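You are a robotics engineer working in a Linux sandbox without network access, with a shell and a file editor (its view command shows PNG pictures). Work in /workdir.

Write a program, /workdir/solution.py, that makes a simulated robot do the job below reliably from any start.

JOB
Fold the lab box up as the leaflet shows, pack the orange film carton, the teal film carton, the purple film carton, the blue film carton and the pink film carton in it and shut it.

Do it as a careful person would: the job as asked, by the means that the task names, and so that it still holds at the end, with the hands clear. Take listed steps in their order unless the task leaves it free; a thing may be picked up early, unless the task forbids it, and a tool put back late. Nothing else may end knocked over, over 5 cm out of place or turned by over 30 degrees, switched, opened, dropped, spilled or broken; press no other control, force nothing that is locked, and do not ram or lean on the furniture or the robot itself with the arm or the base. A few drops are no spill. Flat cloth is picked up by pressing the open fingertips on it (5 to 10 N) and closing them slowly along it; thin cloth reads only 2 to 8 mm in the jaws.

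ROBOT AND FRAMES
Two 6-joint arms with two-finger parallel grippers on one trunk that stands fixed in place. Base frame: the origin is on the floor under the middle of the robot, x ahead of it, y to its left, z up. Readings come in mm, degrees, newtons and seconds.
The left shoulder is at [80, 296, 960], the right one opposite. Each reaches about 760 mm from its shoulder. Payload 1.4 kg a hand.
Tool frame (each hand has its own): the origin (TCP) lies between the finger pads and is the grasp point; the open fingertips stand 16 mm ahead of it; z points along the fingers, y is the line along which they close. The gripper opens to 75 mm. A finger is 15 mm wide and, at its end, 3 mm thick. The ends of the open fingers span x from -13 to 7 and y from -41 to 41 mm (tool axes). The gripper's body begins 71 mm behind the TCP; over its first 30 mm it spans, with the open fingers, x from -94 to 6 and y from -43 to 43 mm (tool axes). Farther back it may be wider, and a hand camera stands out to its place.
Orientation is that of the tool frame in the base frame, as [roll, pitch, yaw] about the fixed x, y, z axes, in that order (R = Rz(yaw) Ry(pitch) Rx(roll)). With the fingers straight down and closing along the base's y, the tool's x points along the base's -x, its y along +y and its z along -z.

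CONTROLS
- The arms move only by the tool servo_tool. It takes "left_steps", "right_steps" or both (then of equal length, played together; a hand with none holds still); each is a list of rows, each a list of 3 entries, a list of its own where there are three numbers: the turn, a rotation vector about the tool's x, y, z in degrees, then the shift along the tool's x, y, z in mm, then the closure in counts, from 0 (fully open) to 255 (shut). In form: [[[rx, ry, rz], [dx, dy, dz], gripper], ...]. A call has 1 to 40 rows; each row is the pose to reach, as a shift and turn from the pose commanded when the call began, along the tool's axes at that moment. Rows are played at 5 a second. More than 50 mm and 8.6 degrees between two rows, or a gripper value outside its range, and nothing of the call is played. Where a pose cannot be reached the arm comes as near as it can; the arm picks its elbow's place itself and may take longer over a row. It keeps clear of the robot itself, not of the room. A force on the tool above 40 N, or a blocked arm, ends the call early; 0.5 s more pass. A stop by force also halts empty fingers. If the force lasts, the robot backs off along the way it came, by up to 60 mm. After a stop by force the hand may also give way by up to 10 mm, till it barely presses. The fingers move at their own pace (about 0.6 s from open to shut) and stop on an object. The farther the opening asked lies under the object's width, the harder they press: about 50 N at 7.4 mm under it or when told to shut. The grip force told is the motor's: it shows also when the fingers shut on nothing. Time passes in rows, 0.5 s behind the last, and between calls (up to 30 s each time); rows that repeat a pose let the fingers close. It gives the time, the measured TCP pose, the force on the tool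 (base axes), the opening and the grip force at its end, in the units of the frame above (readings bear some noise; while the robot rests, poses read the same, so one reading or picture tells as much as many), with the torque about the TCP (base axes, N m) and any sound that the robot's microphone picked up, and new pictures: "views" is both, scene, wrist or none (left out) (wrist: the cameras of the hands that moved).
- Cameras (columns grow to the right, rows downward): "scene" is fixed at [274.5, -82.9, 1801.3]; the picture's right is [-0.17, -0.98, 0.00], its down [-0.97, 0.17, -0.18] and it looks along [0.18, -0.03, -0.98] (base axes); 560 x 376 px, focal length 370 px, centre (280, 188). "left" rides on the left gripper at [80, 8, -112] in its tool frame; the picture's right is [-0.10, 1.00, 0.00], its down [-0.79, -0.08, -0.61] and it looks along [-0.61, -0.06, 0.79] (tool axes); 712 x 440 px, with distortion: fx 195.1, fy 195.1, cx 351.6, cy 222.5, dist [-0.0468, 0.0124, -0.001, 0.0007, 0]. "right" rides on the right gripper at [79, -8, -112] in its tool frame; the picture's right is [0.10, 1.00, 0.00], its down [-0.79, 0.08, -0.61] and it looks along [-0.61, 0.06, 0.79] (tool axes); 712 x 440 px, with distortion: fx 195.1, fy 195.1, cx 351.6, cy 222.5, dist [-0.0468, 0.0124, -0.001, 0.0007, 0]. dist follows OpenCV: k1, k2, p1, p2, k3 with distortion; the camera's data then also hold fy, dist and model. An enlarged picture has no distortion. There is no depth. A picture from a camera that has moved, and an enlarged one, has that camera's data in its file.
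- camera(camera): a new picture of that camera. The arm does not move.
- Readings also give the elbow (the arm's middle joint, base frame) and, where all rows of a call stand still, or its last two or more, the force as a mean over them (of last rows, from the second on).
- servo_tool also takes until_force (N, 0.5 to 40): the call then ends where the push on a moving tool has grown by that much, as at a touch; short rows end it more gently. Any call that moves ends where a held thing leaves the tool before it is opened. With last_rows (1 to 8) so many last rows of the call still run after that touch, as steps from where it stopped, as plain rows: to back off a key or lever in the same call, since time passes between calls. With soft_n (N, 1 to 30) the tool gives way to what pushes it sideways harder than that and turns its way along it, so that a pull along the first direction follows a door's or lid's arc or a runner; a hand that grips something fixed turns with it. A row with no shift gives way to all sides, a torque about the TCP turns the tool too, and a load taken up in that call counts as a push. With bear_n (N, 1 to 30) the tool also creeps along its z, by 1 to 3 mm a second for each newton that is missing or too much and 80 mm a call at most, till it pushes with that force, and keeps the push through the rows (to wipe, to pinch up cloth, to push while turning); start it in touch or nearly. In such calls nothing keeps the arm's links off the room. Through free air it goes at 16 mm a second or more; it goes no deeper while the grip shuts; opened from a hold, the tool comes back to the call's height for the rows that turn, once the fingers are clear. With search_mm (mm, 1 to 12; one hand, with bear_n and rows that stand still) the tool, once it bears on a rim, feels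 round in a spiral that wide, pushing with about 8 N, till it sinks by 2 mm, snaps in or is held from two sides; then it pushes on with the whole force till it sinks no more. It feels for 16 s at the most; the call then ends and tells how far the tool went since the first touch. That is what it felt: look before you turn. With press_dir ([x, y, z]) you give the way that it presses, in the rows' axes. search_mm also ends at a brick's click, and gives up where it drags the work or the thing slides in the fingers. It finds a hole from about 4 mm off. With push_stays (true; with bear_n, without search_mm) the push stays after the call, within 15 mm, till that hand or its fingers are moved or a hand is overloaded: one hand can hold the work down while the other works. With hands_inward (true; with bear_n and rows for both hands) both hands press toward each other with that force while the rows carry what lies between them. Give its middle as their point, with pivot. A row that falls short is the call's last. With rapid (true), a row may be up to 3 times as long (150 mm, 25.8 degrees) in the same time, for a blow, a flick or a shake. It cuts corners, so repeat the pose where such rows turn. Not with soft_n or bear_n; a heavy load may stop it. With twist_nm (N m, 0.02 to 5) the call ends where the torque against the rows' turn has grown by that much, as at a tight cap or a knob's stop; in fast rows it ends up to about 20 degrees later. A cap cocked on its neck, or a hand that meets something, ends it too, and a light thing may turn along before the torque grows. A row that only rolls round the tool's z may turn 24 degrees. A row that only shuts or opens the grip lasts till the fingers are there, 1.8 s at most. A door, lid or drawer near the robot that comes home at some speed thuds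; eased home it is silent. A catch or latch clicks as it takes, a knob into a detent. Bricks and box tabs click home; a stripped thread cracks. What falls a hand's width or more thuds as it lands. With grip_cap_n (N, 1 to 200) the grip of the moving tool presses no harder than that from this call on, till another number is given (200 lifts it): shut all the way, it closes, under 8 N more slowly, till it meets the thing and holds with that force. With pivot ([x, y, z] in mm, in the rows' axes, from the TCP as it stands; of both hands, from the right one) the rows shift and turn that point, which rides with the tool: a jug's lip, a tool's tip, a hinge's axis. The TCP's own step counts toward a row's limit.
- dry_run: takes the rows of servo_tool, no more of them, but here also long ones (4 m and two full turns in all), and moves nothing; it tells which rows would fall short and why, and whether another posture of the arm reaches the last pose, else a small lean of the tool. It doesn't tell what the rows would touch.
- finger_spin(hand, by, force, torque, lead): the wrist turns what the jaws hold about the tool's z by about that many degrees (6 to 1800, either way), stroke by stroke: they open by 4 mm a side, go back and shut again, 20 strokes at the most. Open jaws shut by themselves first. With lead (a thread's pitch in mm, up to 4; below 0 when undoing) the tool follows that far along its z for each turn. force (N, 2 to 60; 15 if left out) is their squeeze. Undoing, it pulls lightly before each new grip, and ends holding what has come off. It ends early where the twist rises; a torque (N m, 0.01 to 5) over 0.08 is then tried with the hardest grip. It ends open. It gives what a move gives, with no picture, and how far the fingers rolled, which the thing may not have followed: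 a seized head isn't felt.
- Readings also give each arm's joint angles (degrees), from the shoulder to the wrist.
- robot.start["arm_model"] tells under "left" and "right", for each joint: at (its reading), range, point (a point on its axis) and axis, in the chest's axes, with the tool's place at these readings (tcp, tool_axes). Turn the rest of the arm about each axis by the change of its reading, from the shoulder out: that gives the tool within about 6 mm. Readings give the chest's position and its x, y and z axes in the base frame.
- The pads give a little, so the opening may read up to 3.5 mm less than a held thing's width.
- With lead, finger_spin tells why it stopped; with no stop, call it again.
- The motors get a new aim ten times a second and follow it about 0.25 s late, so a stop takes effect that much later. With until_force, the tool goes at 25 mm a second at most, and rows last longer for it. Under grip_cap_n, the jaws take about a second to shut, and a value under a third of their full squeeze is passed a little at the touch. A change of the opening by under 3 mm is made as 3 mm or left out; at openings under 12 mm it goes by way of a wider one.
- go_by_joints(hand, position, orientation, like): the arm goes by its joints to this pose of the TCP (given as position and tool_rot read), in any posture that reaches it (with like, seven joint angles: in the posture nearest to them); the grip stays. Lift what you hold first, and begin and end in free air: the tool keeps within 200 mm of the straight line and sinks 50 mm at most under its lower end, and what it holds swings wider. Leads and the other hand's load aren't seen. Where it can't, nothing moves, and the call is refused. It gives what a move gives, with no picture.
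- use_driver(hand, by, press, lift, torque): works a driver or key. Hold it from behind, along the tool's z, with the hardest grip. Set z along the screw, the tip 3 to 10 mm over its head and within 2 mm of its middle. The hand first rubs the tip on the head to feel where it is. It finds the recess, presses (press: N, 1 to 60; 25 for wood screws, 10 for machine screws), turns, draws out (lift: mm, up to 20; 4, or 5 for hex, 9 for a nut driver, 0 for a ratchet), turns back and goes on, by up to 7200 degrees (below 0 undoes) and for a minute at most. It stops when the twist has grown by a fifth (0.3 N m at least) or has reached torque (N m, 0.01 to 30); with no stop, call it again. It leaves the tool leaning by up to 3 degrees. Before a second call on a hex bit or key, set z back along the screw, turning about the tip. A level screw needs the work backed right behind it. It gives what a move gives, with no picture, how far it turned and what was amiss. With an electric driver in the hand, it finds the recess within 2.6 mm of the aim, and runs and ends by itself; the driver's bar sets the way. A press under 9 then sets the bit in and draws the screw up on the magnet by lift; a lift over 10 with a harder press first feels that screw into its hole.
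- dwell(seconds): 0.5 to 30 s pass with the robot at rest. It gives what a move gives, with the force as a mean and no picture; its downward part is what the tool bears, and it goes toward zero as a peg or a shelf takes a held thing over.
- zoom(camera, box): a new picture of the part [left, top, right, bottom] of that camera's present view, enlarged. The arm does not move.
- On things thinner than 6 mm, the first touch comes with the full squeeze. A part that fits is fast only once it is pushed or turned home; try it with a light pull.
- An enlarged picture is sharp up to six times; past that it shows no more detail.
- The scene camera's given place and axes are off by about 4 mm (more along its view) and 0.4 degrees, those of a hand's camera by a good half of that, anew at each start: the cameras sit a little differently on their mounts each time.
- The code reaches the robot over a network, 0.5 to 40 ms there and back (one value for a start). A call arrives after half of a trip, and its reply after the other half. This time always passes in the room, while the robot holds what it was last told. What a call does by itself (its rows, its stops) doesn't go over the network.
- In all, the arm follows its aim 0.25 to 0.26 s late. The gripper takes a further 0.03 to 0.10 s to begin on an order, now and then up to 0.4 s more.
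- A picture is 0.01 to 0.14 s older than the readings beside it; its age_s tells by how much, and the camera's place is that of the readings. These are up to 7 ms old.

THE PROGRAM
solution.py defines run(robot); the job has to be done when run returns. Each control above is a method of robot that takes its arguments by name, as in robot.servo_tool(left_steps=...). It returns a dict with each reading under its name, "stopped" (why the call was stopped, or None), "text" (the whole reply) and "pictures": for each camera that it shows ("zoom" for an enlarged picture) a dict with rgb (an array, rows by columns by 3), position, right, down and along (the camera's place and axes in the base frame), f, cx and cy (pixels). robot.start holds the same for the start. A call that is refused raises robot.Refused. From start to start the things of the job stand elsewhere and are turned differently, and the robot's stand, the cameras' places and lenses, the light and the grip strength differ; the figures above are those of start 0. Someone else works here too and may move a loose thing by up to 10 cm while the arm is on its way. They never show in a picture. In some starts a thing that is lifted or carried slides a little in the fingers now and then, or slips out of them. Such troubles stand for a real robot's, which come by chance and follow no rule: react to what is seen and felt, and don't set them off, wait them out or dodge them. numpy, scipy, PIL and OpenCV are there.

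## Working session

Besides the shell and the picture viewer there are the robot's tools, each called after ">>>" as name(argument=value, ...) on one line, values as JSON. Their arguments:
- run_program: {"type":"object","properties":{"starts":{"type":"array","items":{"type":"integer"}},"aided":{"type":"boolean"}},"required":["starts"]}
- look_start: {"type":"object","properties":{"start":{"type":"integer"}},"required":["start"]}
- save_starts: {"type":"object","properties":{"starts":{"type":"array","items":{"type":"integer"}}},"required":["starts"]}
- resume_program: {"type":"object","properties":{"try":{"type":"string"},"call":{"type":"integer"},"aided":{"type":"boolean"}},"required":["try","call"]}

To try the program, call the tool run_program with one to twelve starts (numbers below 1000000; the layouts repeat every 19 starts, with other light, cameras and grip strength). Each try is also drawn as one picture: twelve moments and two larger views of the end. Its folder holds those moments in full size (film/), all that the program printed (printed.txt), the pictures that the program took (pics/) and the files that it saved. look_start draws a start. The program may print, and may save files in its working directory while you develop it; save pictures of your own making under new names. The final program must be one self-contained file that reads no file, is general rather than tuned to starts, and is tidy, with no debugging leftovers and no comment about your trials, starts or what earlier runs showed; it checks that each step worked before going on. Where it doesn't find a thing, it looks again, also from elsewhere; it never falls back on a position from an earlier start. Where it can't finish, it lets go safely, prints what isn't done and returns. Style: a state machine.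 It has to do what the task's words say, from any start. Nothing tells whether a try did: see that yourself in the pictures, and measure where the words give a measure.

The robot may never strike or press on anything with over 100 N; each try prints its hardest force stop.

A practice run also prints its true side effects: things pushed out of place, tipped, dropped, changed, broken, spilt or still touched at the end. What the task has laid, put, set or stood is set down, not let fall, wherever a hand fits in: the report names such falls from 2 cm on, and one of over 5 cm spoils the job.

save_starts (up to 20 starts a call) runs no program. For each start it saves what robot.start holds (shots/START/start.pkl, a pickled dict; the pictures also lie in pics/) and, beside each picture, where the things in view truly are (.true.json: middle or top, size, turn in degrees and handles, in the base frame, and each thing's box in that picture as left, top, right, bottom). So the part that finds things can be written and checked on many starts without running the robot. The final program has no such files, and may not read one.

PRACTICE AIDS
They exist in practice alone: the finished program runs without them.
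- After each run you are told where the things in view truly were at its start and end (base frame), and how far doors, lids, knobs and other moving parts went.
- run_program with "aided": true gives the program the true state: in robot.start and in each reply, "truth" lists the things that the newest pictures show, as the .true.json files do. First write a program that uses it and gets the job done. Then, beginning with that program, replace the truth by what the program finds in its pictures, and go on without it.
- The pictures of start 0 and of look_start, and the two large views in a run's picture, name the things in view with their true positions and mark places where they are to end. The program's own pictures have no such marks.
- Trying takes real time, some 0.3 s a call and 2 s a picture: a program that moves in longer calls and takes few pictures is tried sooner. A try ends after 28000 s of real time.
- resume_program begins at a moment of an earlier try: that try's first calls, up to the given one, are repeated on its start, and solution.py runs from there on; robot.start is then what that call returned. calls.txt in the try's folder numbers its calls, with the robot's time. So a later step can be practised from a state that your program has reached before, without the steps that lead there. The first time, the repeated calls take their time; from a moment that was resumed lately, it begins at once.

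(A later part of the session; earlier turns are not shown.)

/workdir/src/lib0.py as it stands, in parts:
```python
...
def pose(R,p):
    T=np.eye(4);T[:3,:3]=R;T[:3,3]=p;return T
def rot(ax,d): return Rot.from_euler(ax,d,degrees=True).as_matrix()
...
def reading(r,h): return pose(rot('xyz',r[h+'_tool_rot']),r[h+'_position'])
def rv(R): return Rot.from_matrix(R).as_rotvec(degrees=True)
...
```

View /workdir/view/a.png

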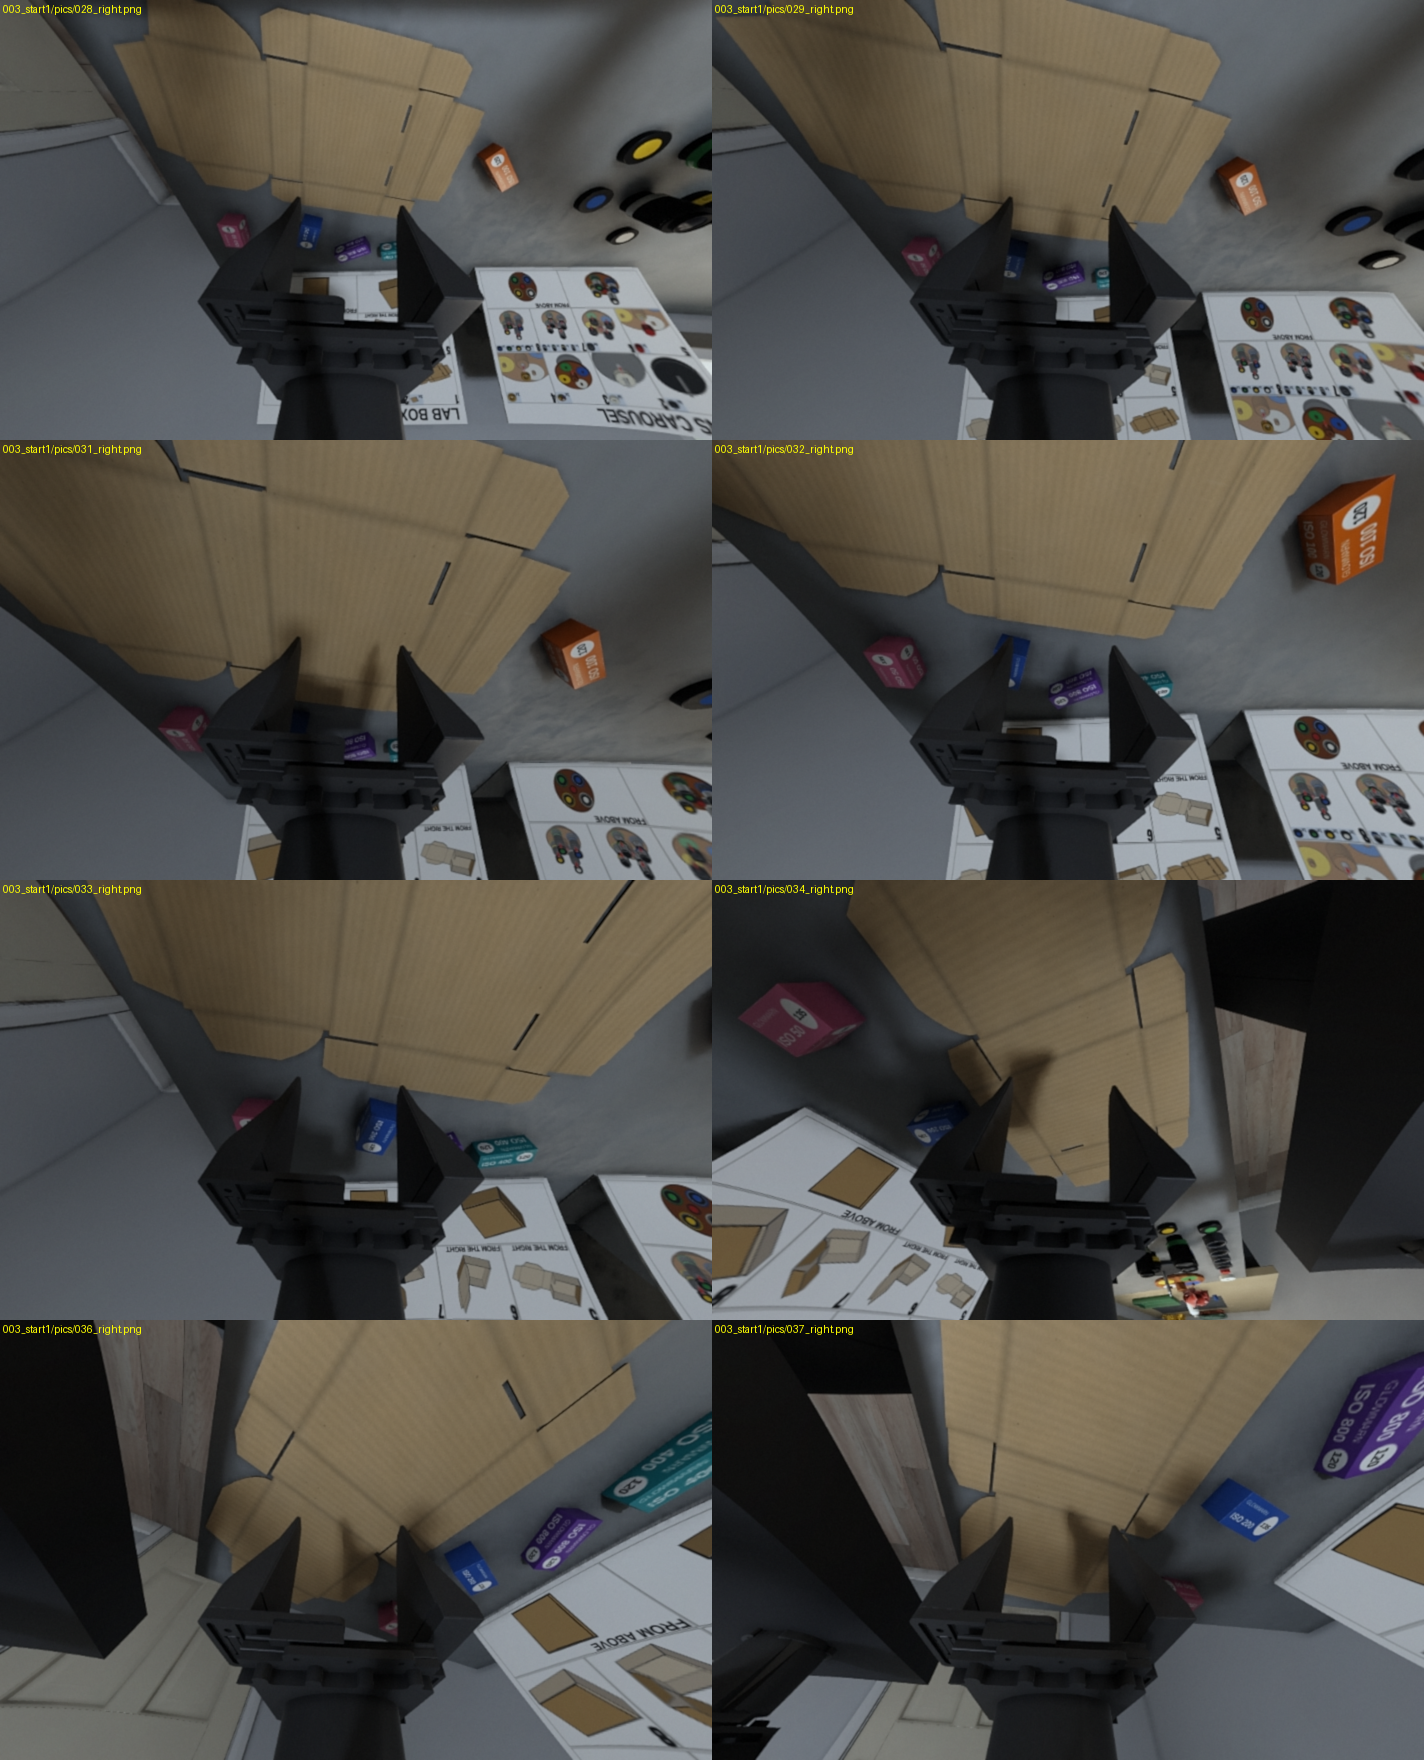

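View /workdir/view/b.png

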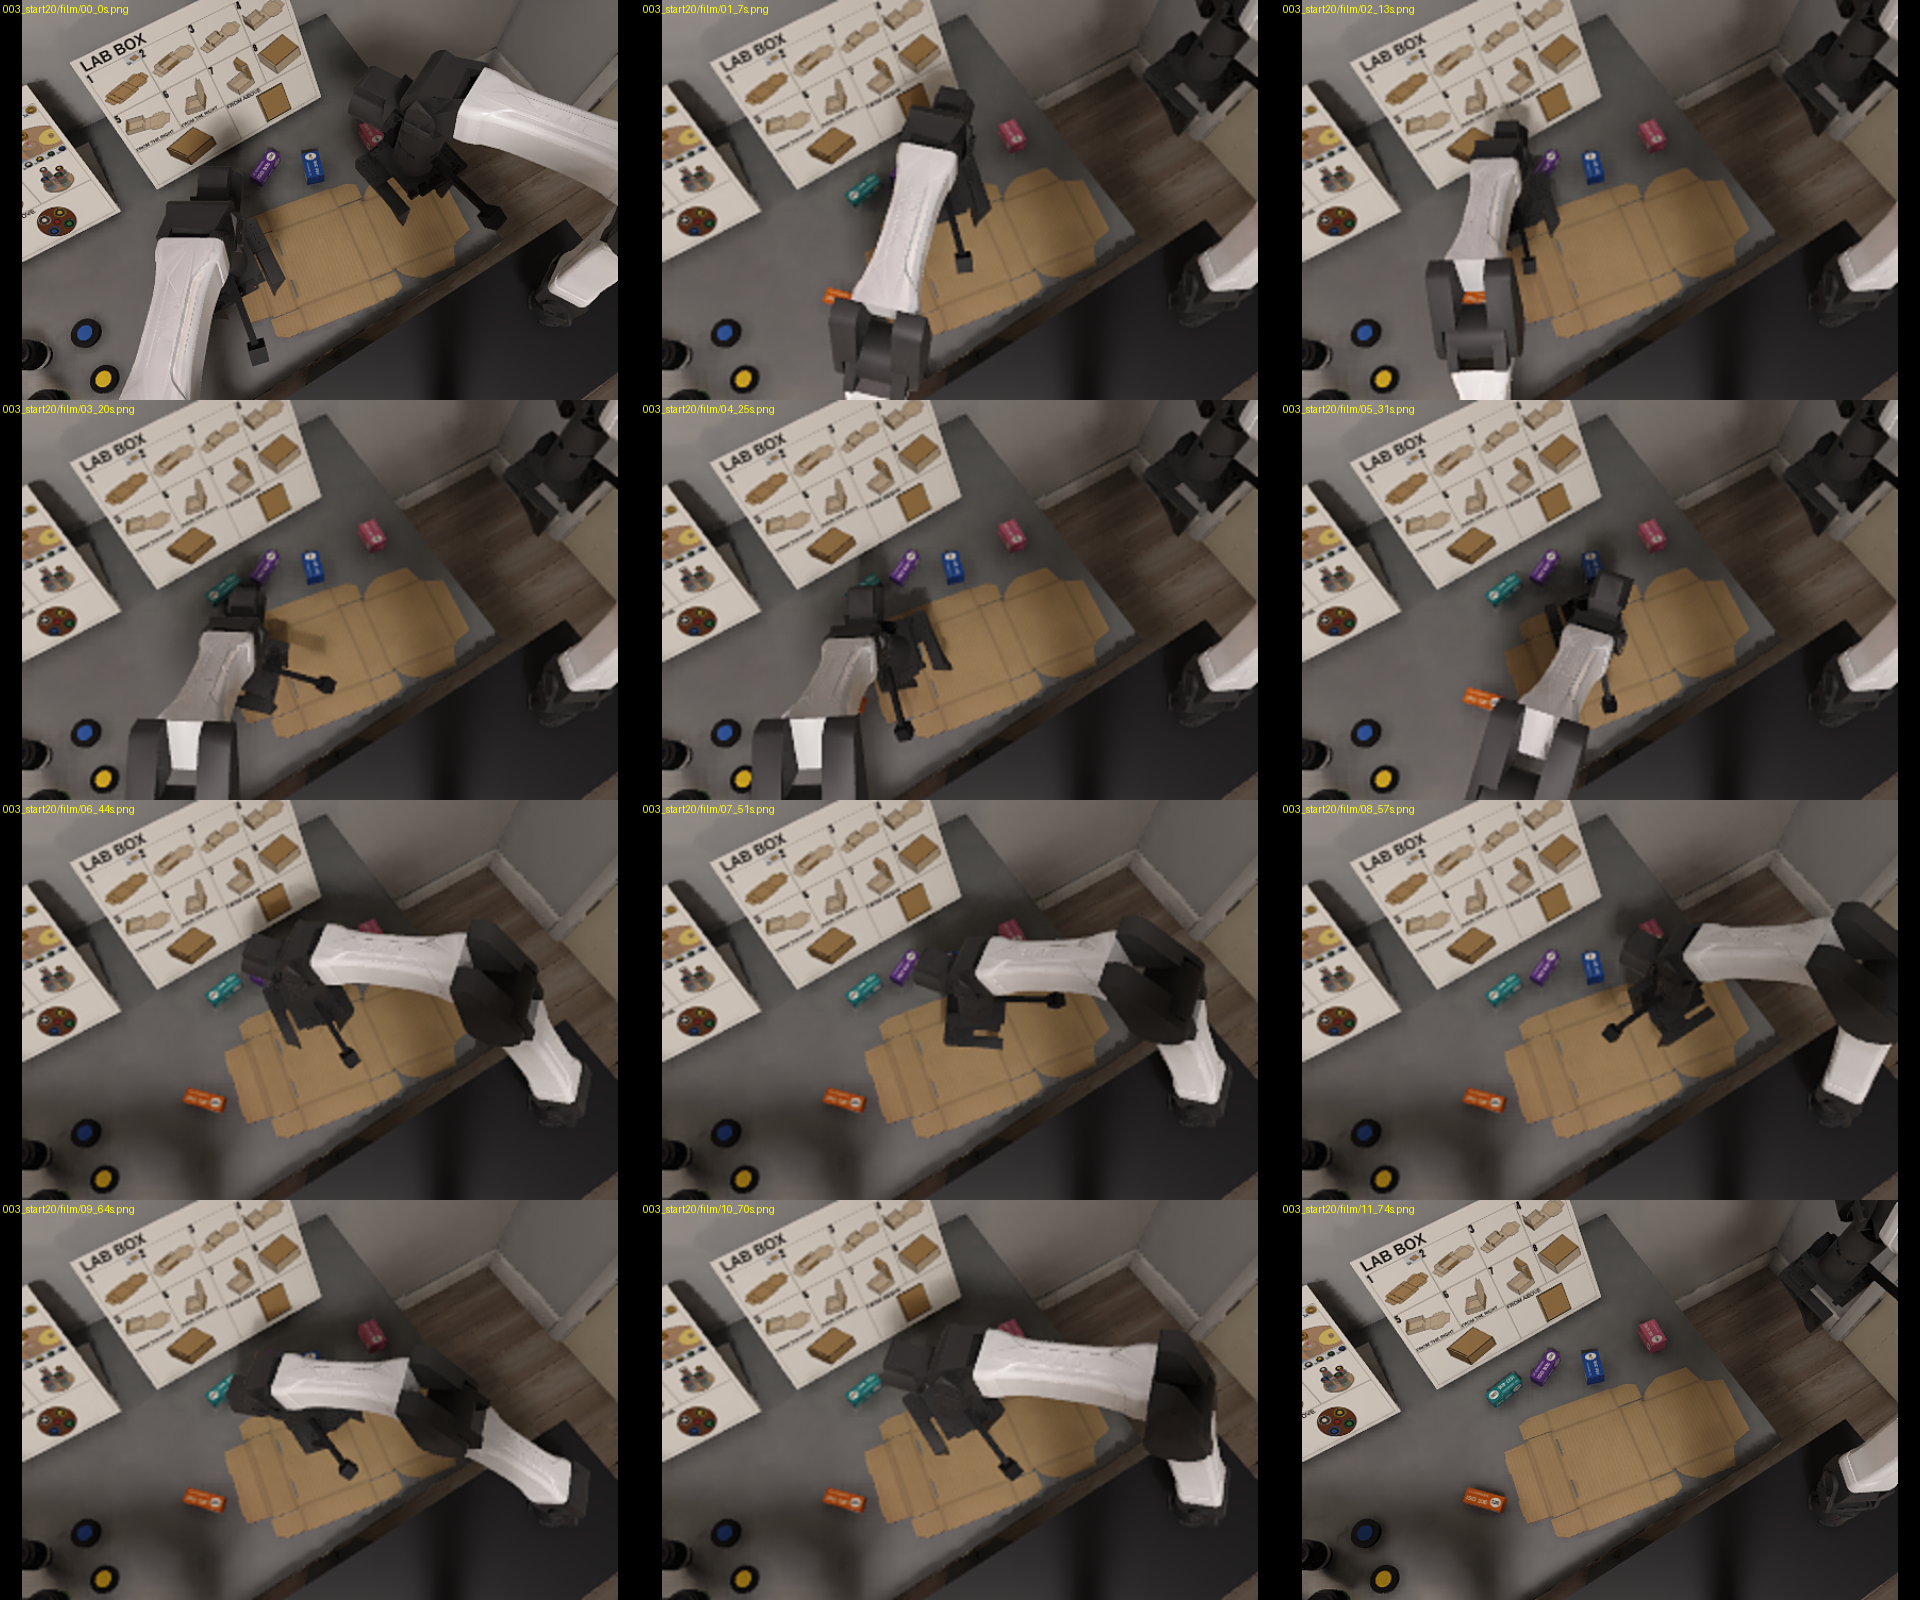

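```bash
cd /workdir; pip list 2>/dev/null | head -40; which gcc g++ cc; cat > tools/rect.py <<'EOF'
import pickle,numpy as np,cv2,sys
sys.path.insert(0,'src')
from lib0 import *
log,Z,st=pickle.load(open('runs/003_start20/log.pkl','rb'))
bx=[t for t in st['truth'] if t['name']=='lab box'][0]
B=pose(rot('z',bx['yaw']-180),bx['centre'])
s=3.5
Y,X=np.meshgrid(200-np.arange(int(530*s))/s,150-np.arange(int(300*s))/s)
P=np.stack([X,Y,X*0+1.5,X*0+1],-1)@B.T
acc=np.zeros(X.shape+(3,));w=np.zeros(X.shape)
for z in Z:
    p=z['pictures']['zoom'];d=P[...,:3]-p['position']
    u=(d@p['right'])/(d@p['along'])*p['f']+p['cx']-.5;v=(d@p['down'])/(d@p['along'])*p['f']+p['cy']-.5
    m=(u>1)&(u<558)&(v>1)&(v<374)
    acc+=cv2.remap(p['rgb'],u.astype('f4'),v.astype('f4'),cv2.INTER_CUBIC)*m[...,None];w+=m
im=(acc/np.maximum(w,1)[...,None]).astype('u1')
cv2.imwrite('view/rect.png',im[...,::-1])
f=im.astype(float); m=((f[...,0]-f[...,2])>0.5*(np.median((f[...,0]-f[...,2])[400:600,600:800])+np.median((f[...,0]-f[...,2])[20:50,600:800]))).astype('u1')
cs,hh=cv2.findContours(m,cv2.RETR_CCOMP,cv2.CHAIN_APPROX_NONE)
for c in cs:
    if cv2.contourArea(c)>300:
        a=cv2.approxPolyDP(c,2.2,True)[:,0]
        print([(round(150-v/s,1),round(200-u/s,1)) for u,v in a.tolist()])
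EOF
python3 tools/rect.py
```

```text
[(83.7, 175.7), (70.9, 175.7), (68.3, 178.6), (61.1, 178.9), (37.4, 178.6), (35.1, 175.7), (-18.3, 175.4), (-21.4, 178.6), (-50.9, 178.6), (-54.6, 175.4), (-67.1, 175.4), (-70.3, 124.3), (-74.6, 123.4), (-74.6, 82.9), (-73.1, 76.3), (-74.3, 72.3), (-75.4, 72.0), (-76.6, 73.1), (-76.9, 131.1), (-108.9, 131.1), (-118.9, 111.7), (-118.9, 72.9), (-120.9, 71.7), (-120.6, -74.6), (-118.6, -76.0), (-118.3, -110.6), (-108.3, -130.0), (-76.3, -130.0), (-76.3, -76.0), (-74.3, -75.1), (-72.6, -78.6), (-72.6, -126.3), (-68.9, -127.7), (-69.1, -132.6), (-75.7, -134.3), (-83.7, -139.4), (-92.0, -148.6), (-100.0, -161.1), (-107.4, -177.1), (-107.1, -192.3), (-105.7, -194.9), (-106.6, -194.0), (-105.7, -192.3), (-105.7, -193.7), (-103.4, -193.4), (-102.3, -194.6), (-103.4, -194.6), (-102.9, -196.6), (-104.3, -196.0), (-105.7, -196.9), (-104.6, -197.7), (-104.3, -196.6), (-102.9, -197.1), (-103.7, -198.9), (-102.6, -198.6), (-102.6, -200.0), (-100.6, -201.1), (-101.4, -202.0), (-100.3, -203.1), (-100.9, -205.1), (-99.1, -206.0), (-100.0, -207.7), (-98.9, -207.7), (-98.0, -209.1), (-99.4, -213.4), (-98.0, -214.6), (-98.6, -215.7), (-97.7, -216.6), (-98.6, -216.9), (-97.7, -217.4), (-99.1, -217.7), (-98.0, -218.6), (-99.4, -221.7), (-97.1, -222.3), (-98.0, -223.1), (-96.3, -223.4), (-96.9, -224.3), (-96.0, -226.0), (-96.9, -226.3), (-96.6, -227.7), (-98.9, -229.1), (-97.7, -229.4), (-96.3, -228.3), (-94.9, -233.7), (-95.7, -234.0), (-95.4, -236.0), (-96.6, -237.4), (-94.0, -239.4), (-95.7, -242.6), (-94.9, -243.1), (-94.9, -244.9), (-95.7, -245.1), (-95.4, -246.6), (-93.7, -247.7), (-93.7, -250.0), (-95.7, -250.9), (-68.9, -262.6), (-68.6, -268.3), (-67.1, -269.4), (-62.6, -270.0), (-50.6, -308.9), (69.1, -308.6), (79.1, -276.3), (80.3, -269.7), (86.3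, -268.3), (86.6, -261.7), (125.7, -246.3), (125.7, -176.0), (117.7, -160.3), (110.3, -148.9), (98.9, -137.4), (93.7, -134.3), (86.9, -132.9), (86.0, -132.0), (86.0, -127.1), (90.3, -125.7), (90.0, -78.0), (91.1, -74.9), (93.7, -75.4), (94.3, -129.7), (126.0, -129.7), (136.3, -110.0), (135.7, -76.0), (137.7, -74.3), (138.0, 32.6), (137.7, 71.1), (135.7, 73.1), (135.7, 112.0), (125.4, 131.4), (93.4, 131.4), (93.4, 75.1), (92.9, 72.6), (90.3, 73.1), (89.7, 76.3), (91.4, 81.7), (91.1, 123.1), (86.6, 124.9)]
[(-17.7, 70.3), (-18.6, 66.0), (-54.9, 66.6), (-54.3, 70.9), (-26.0, 71.1)]
[(71.7, 70.6), (71.7, 66.9), (70.6, 66.0), (35.7, 66.0), (34.6, 67.1), (34.6, 70.3), (35.4, 71.1)]which: no gcc in (/usr/local/sbin:/usr/local/bin:/usr/sbin:/usr/bin:/sbin:/bin)
which: no g++ in (/usr/local/sbin:/usr/local/bin:/usr/sbin:/usr/bin:/sbin:/bin)
which: no cc in (/usr/local/sbin:/usr/local/bin:/usr/sbin:/usr/bin:/sbin:/bin)
```

View /workdir/view/rect.png

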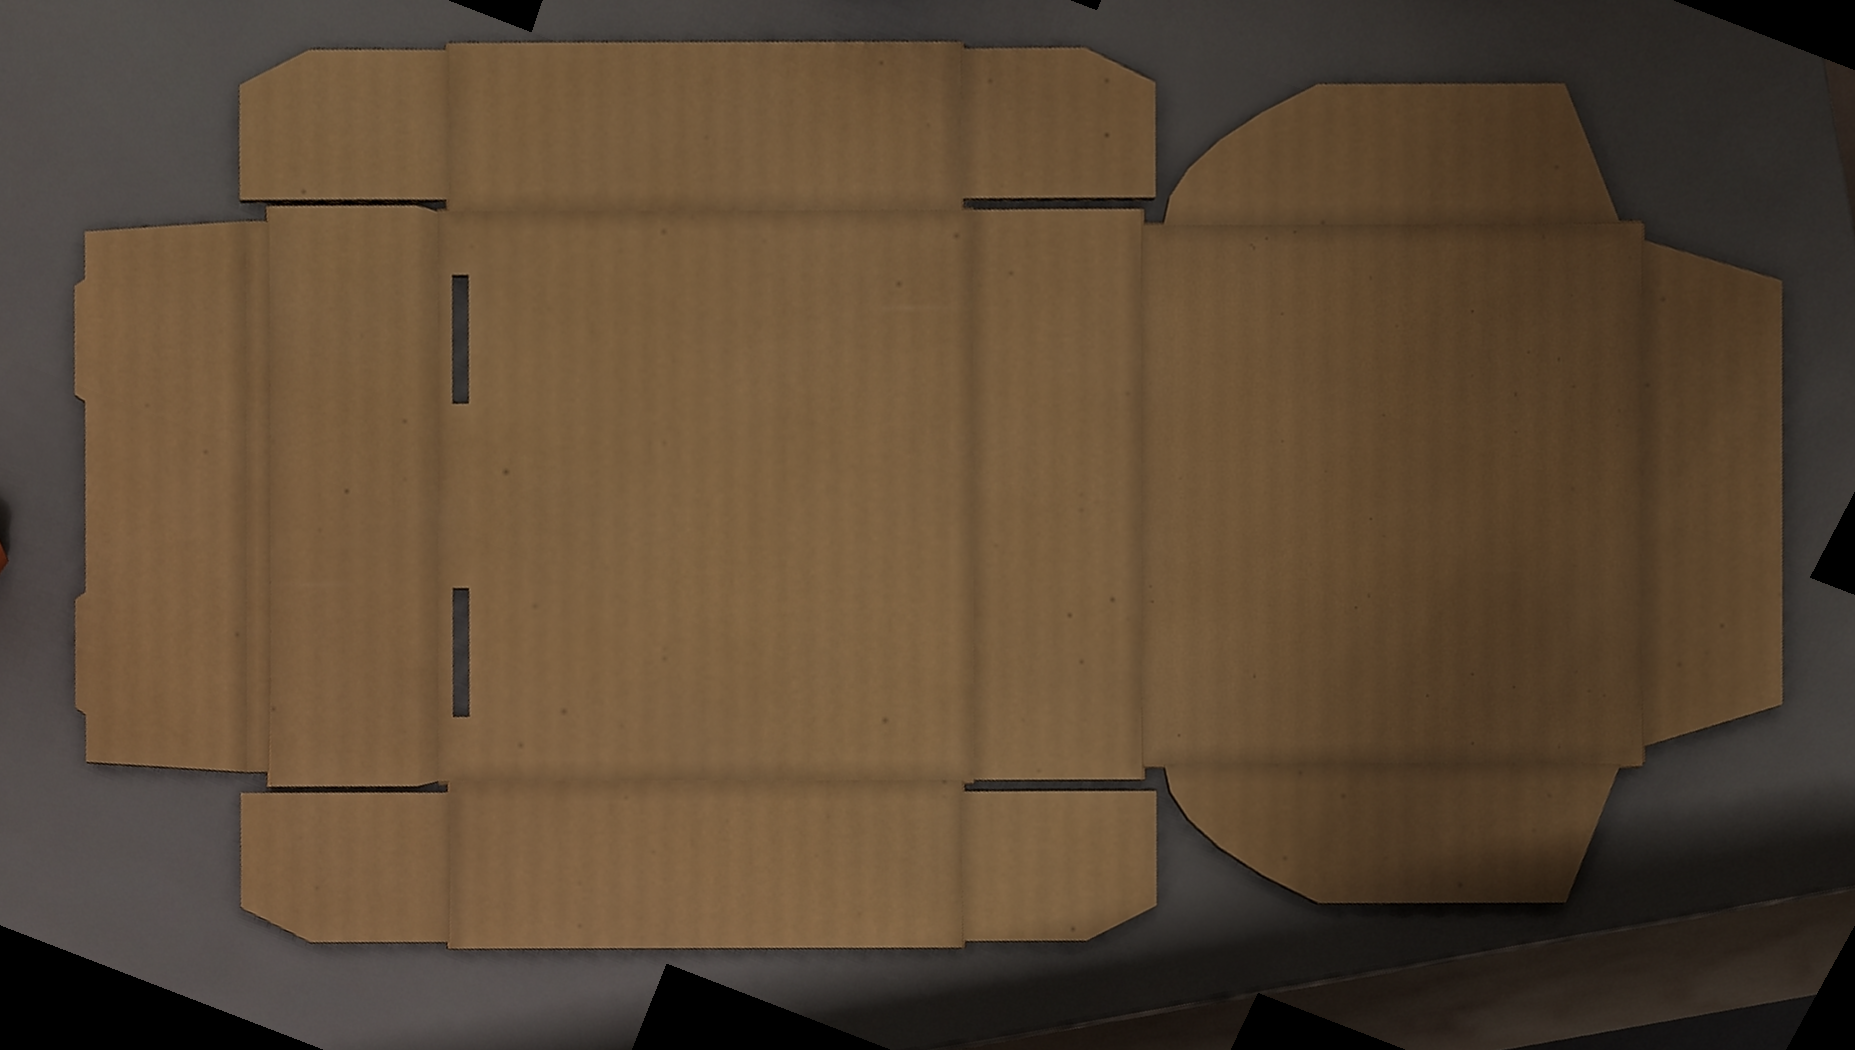

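```bash
cd /workdir; cat > tools/kinfit.py <<'EOF'
import pickle,numpy as np,sys
sys.path.insert(0,'src')
from lib0 import *
from scipy.optimize import least_squares
def fk(q,sg,P):
    a,L2,L3,o3,d4,d6,e=P
    q1,q2,_,q3,q4,q5,q6=q
    R=rot('z',-sg*q1);p=np.array([60,300*sg,960.])+R@[a,0,0]
    R=R@rot('y',q2);p=p+R@[0,0,L2]
    R=R@rot('y',q3);p=p+R@[-o3,0,L3]
    R=R@rot('y',q4);p=p+R@[0,0,d4]
    R=R@rot('x',-sg*(q5-90))
    R=R@rot('z',-sg*q6);p=p+R@[e,0,d6]
    return pose(R,p)
D=[]
for s in (1,20,5):
    log,Z,st=pickle.load(open(f'runs/003_start{s}/log.pkl','rb'))
    for c,r in log:
        for h,sg in(('left',1),('right',-1)): D.append((r[h+'_joint angles'],sg,reading(r,h)))
def res(P): return np.concatenate([np.r_[fk(q,sg,P)[:3,3]-T[:3,3],rv(fk(q,sg,P)[:3,:3].T@T[:3,:3])] for q,sg,T in D])
o=least_squares(res,[20,264,245,60,74,166,44]);np.set_printoptions(precision=2);print(o.x,o.fun.reshape(-1,6).std(0),o.fun.reshape(-1,6).mean(0))
EOF
python3 tools/kinfit.py
```

```text
[ 19.98 263.95 245.    60.06  74.17 166.11  43.97] [0.2  0.21 0.18 0.05 0.04 0.04] [ 0.01 -0.02 -0.   -0.01  0.    0.  ]
```

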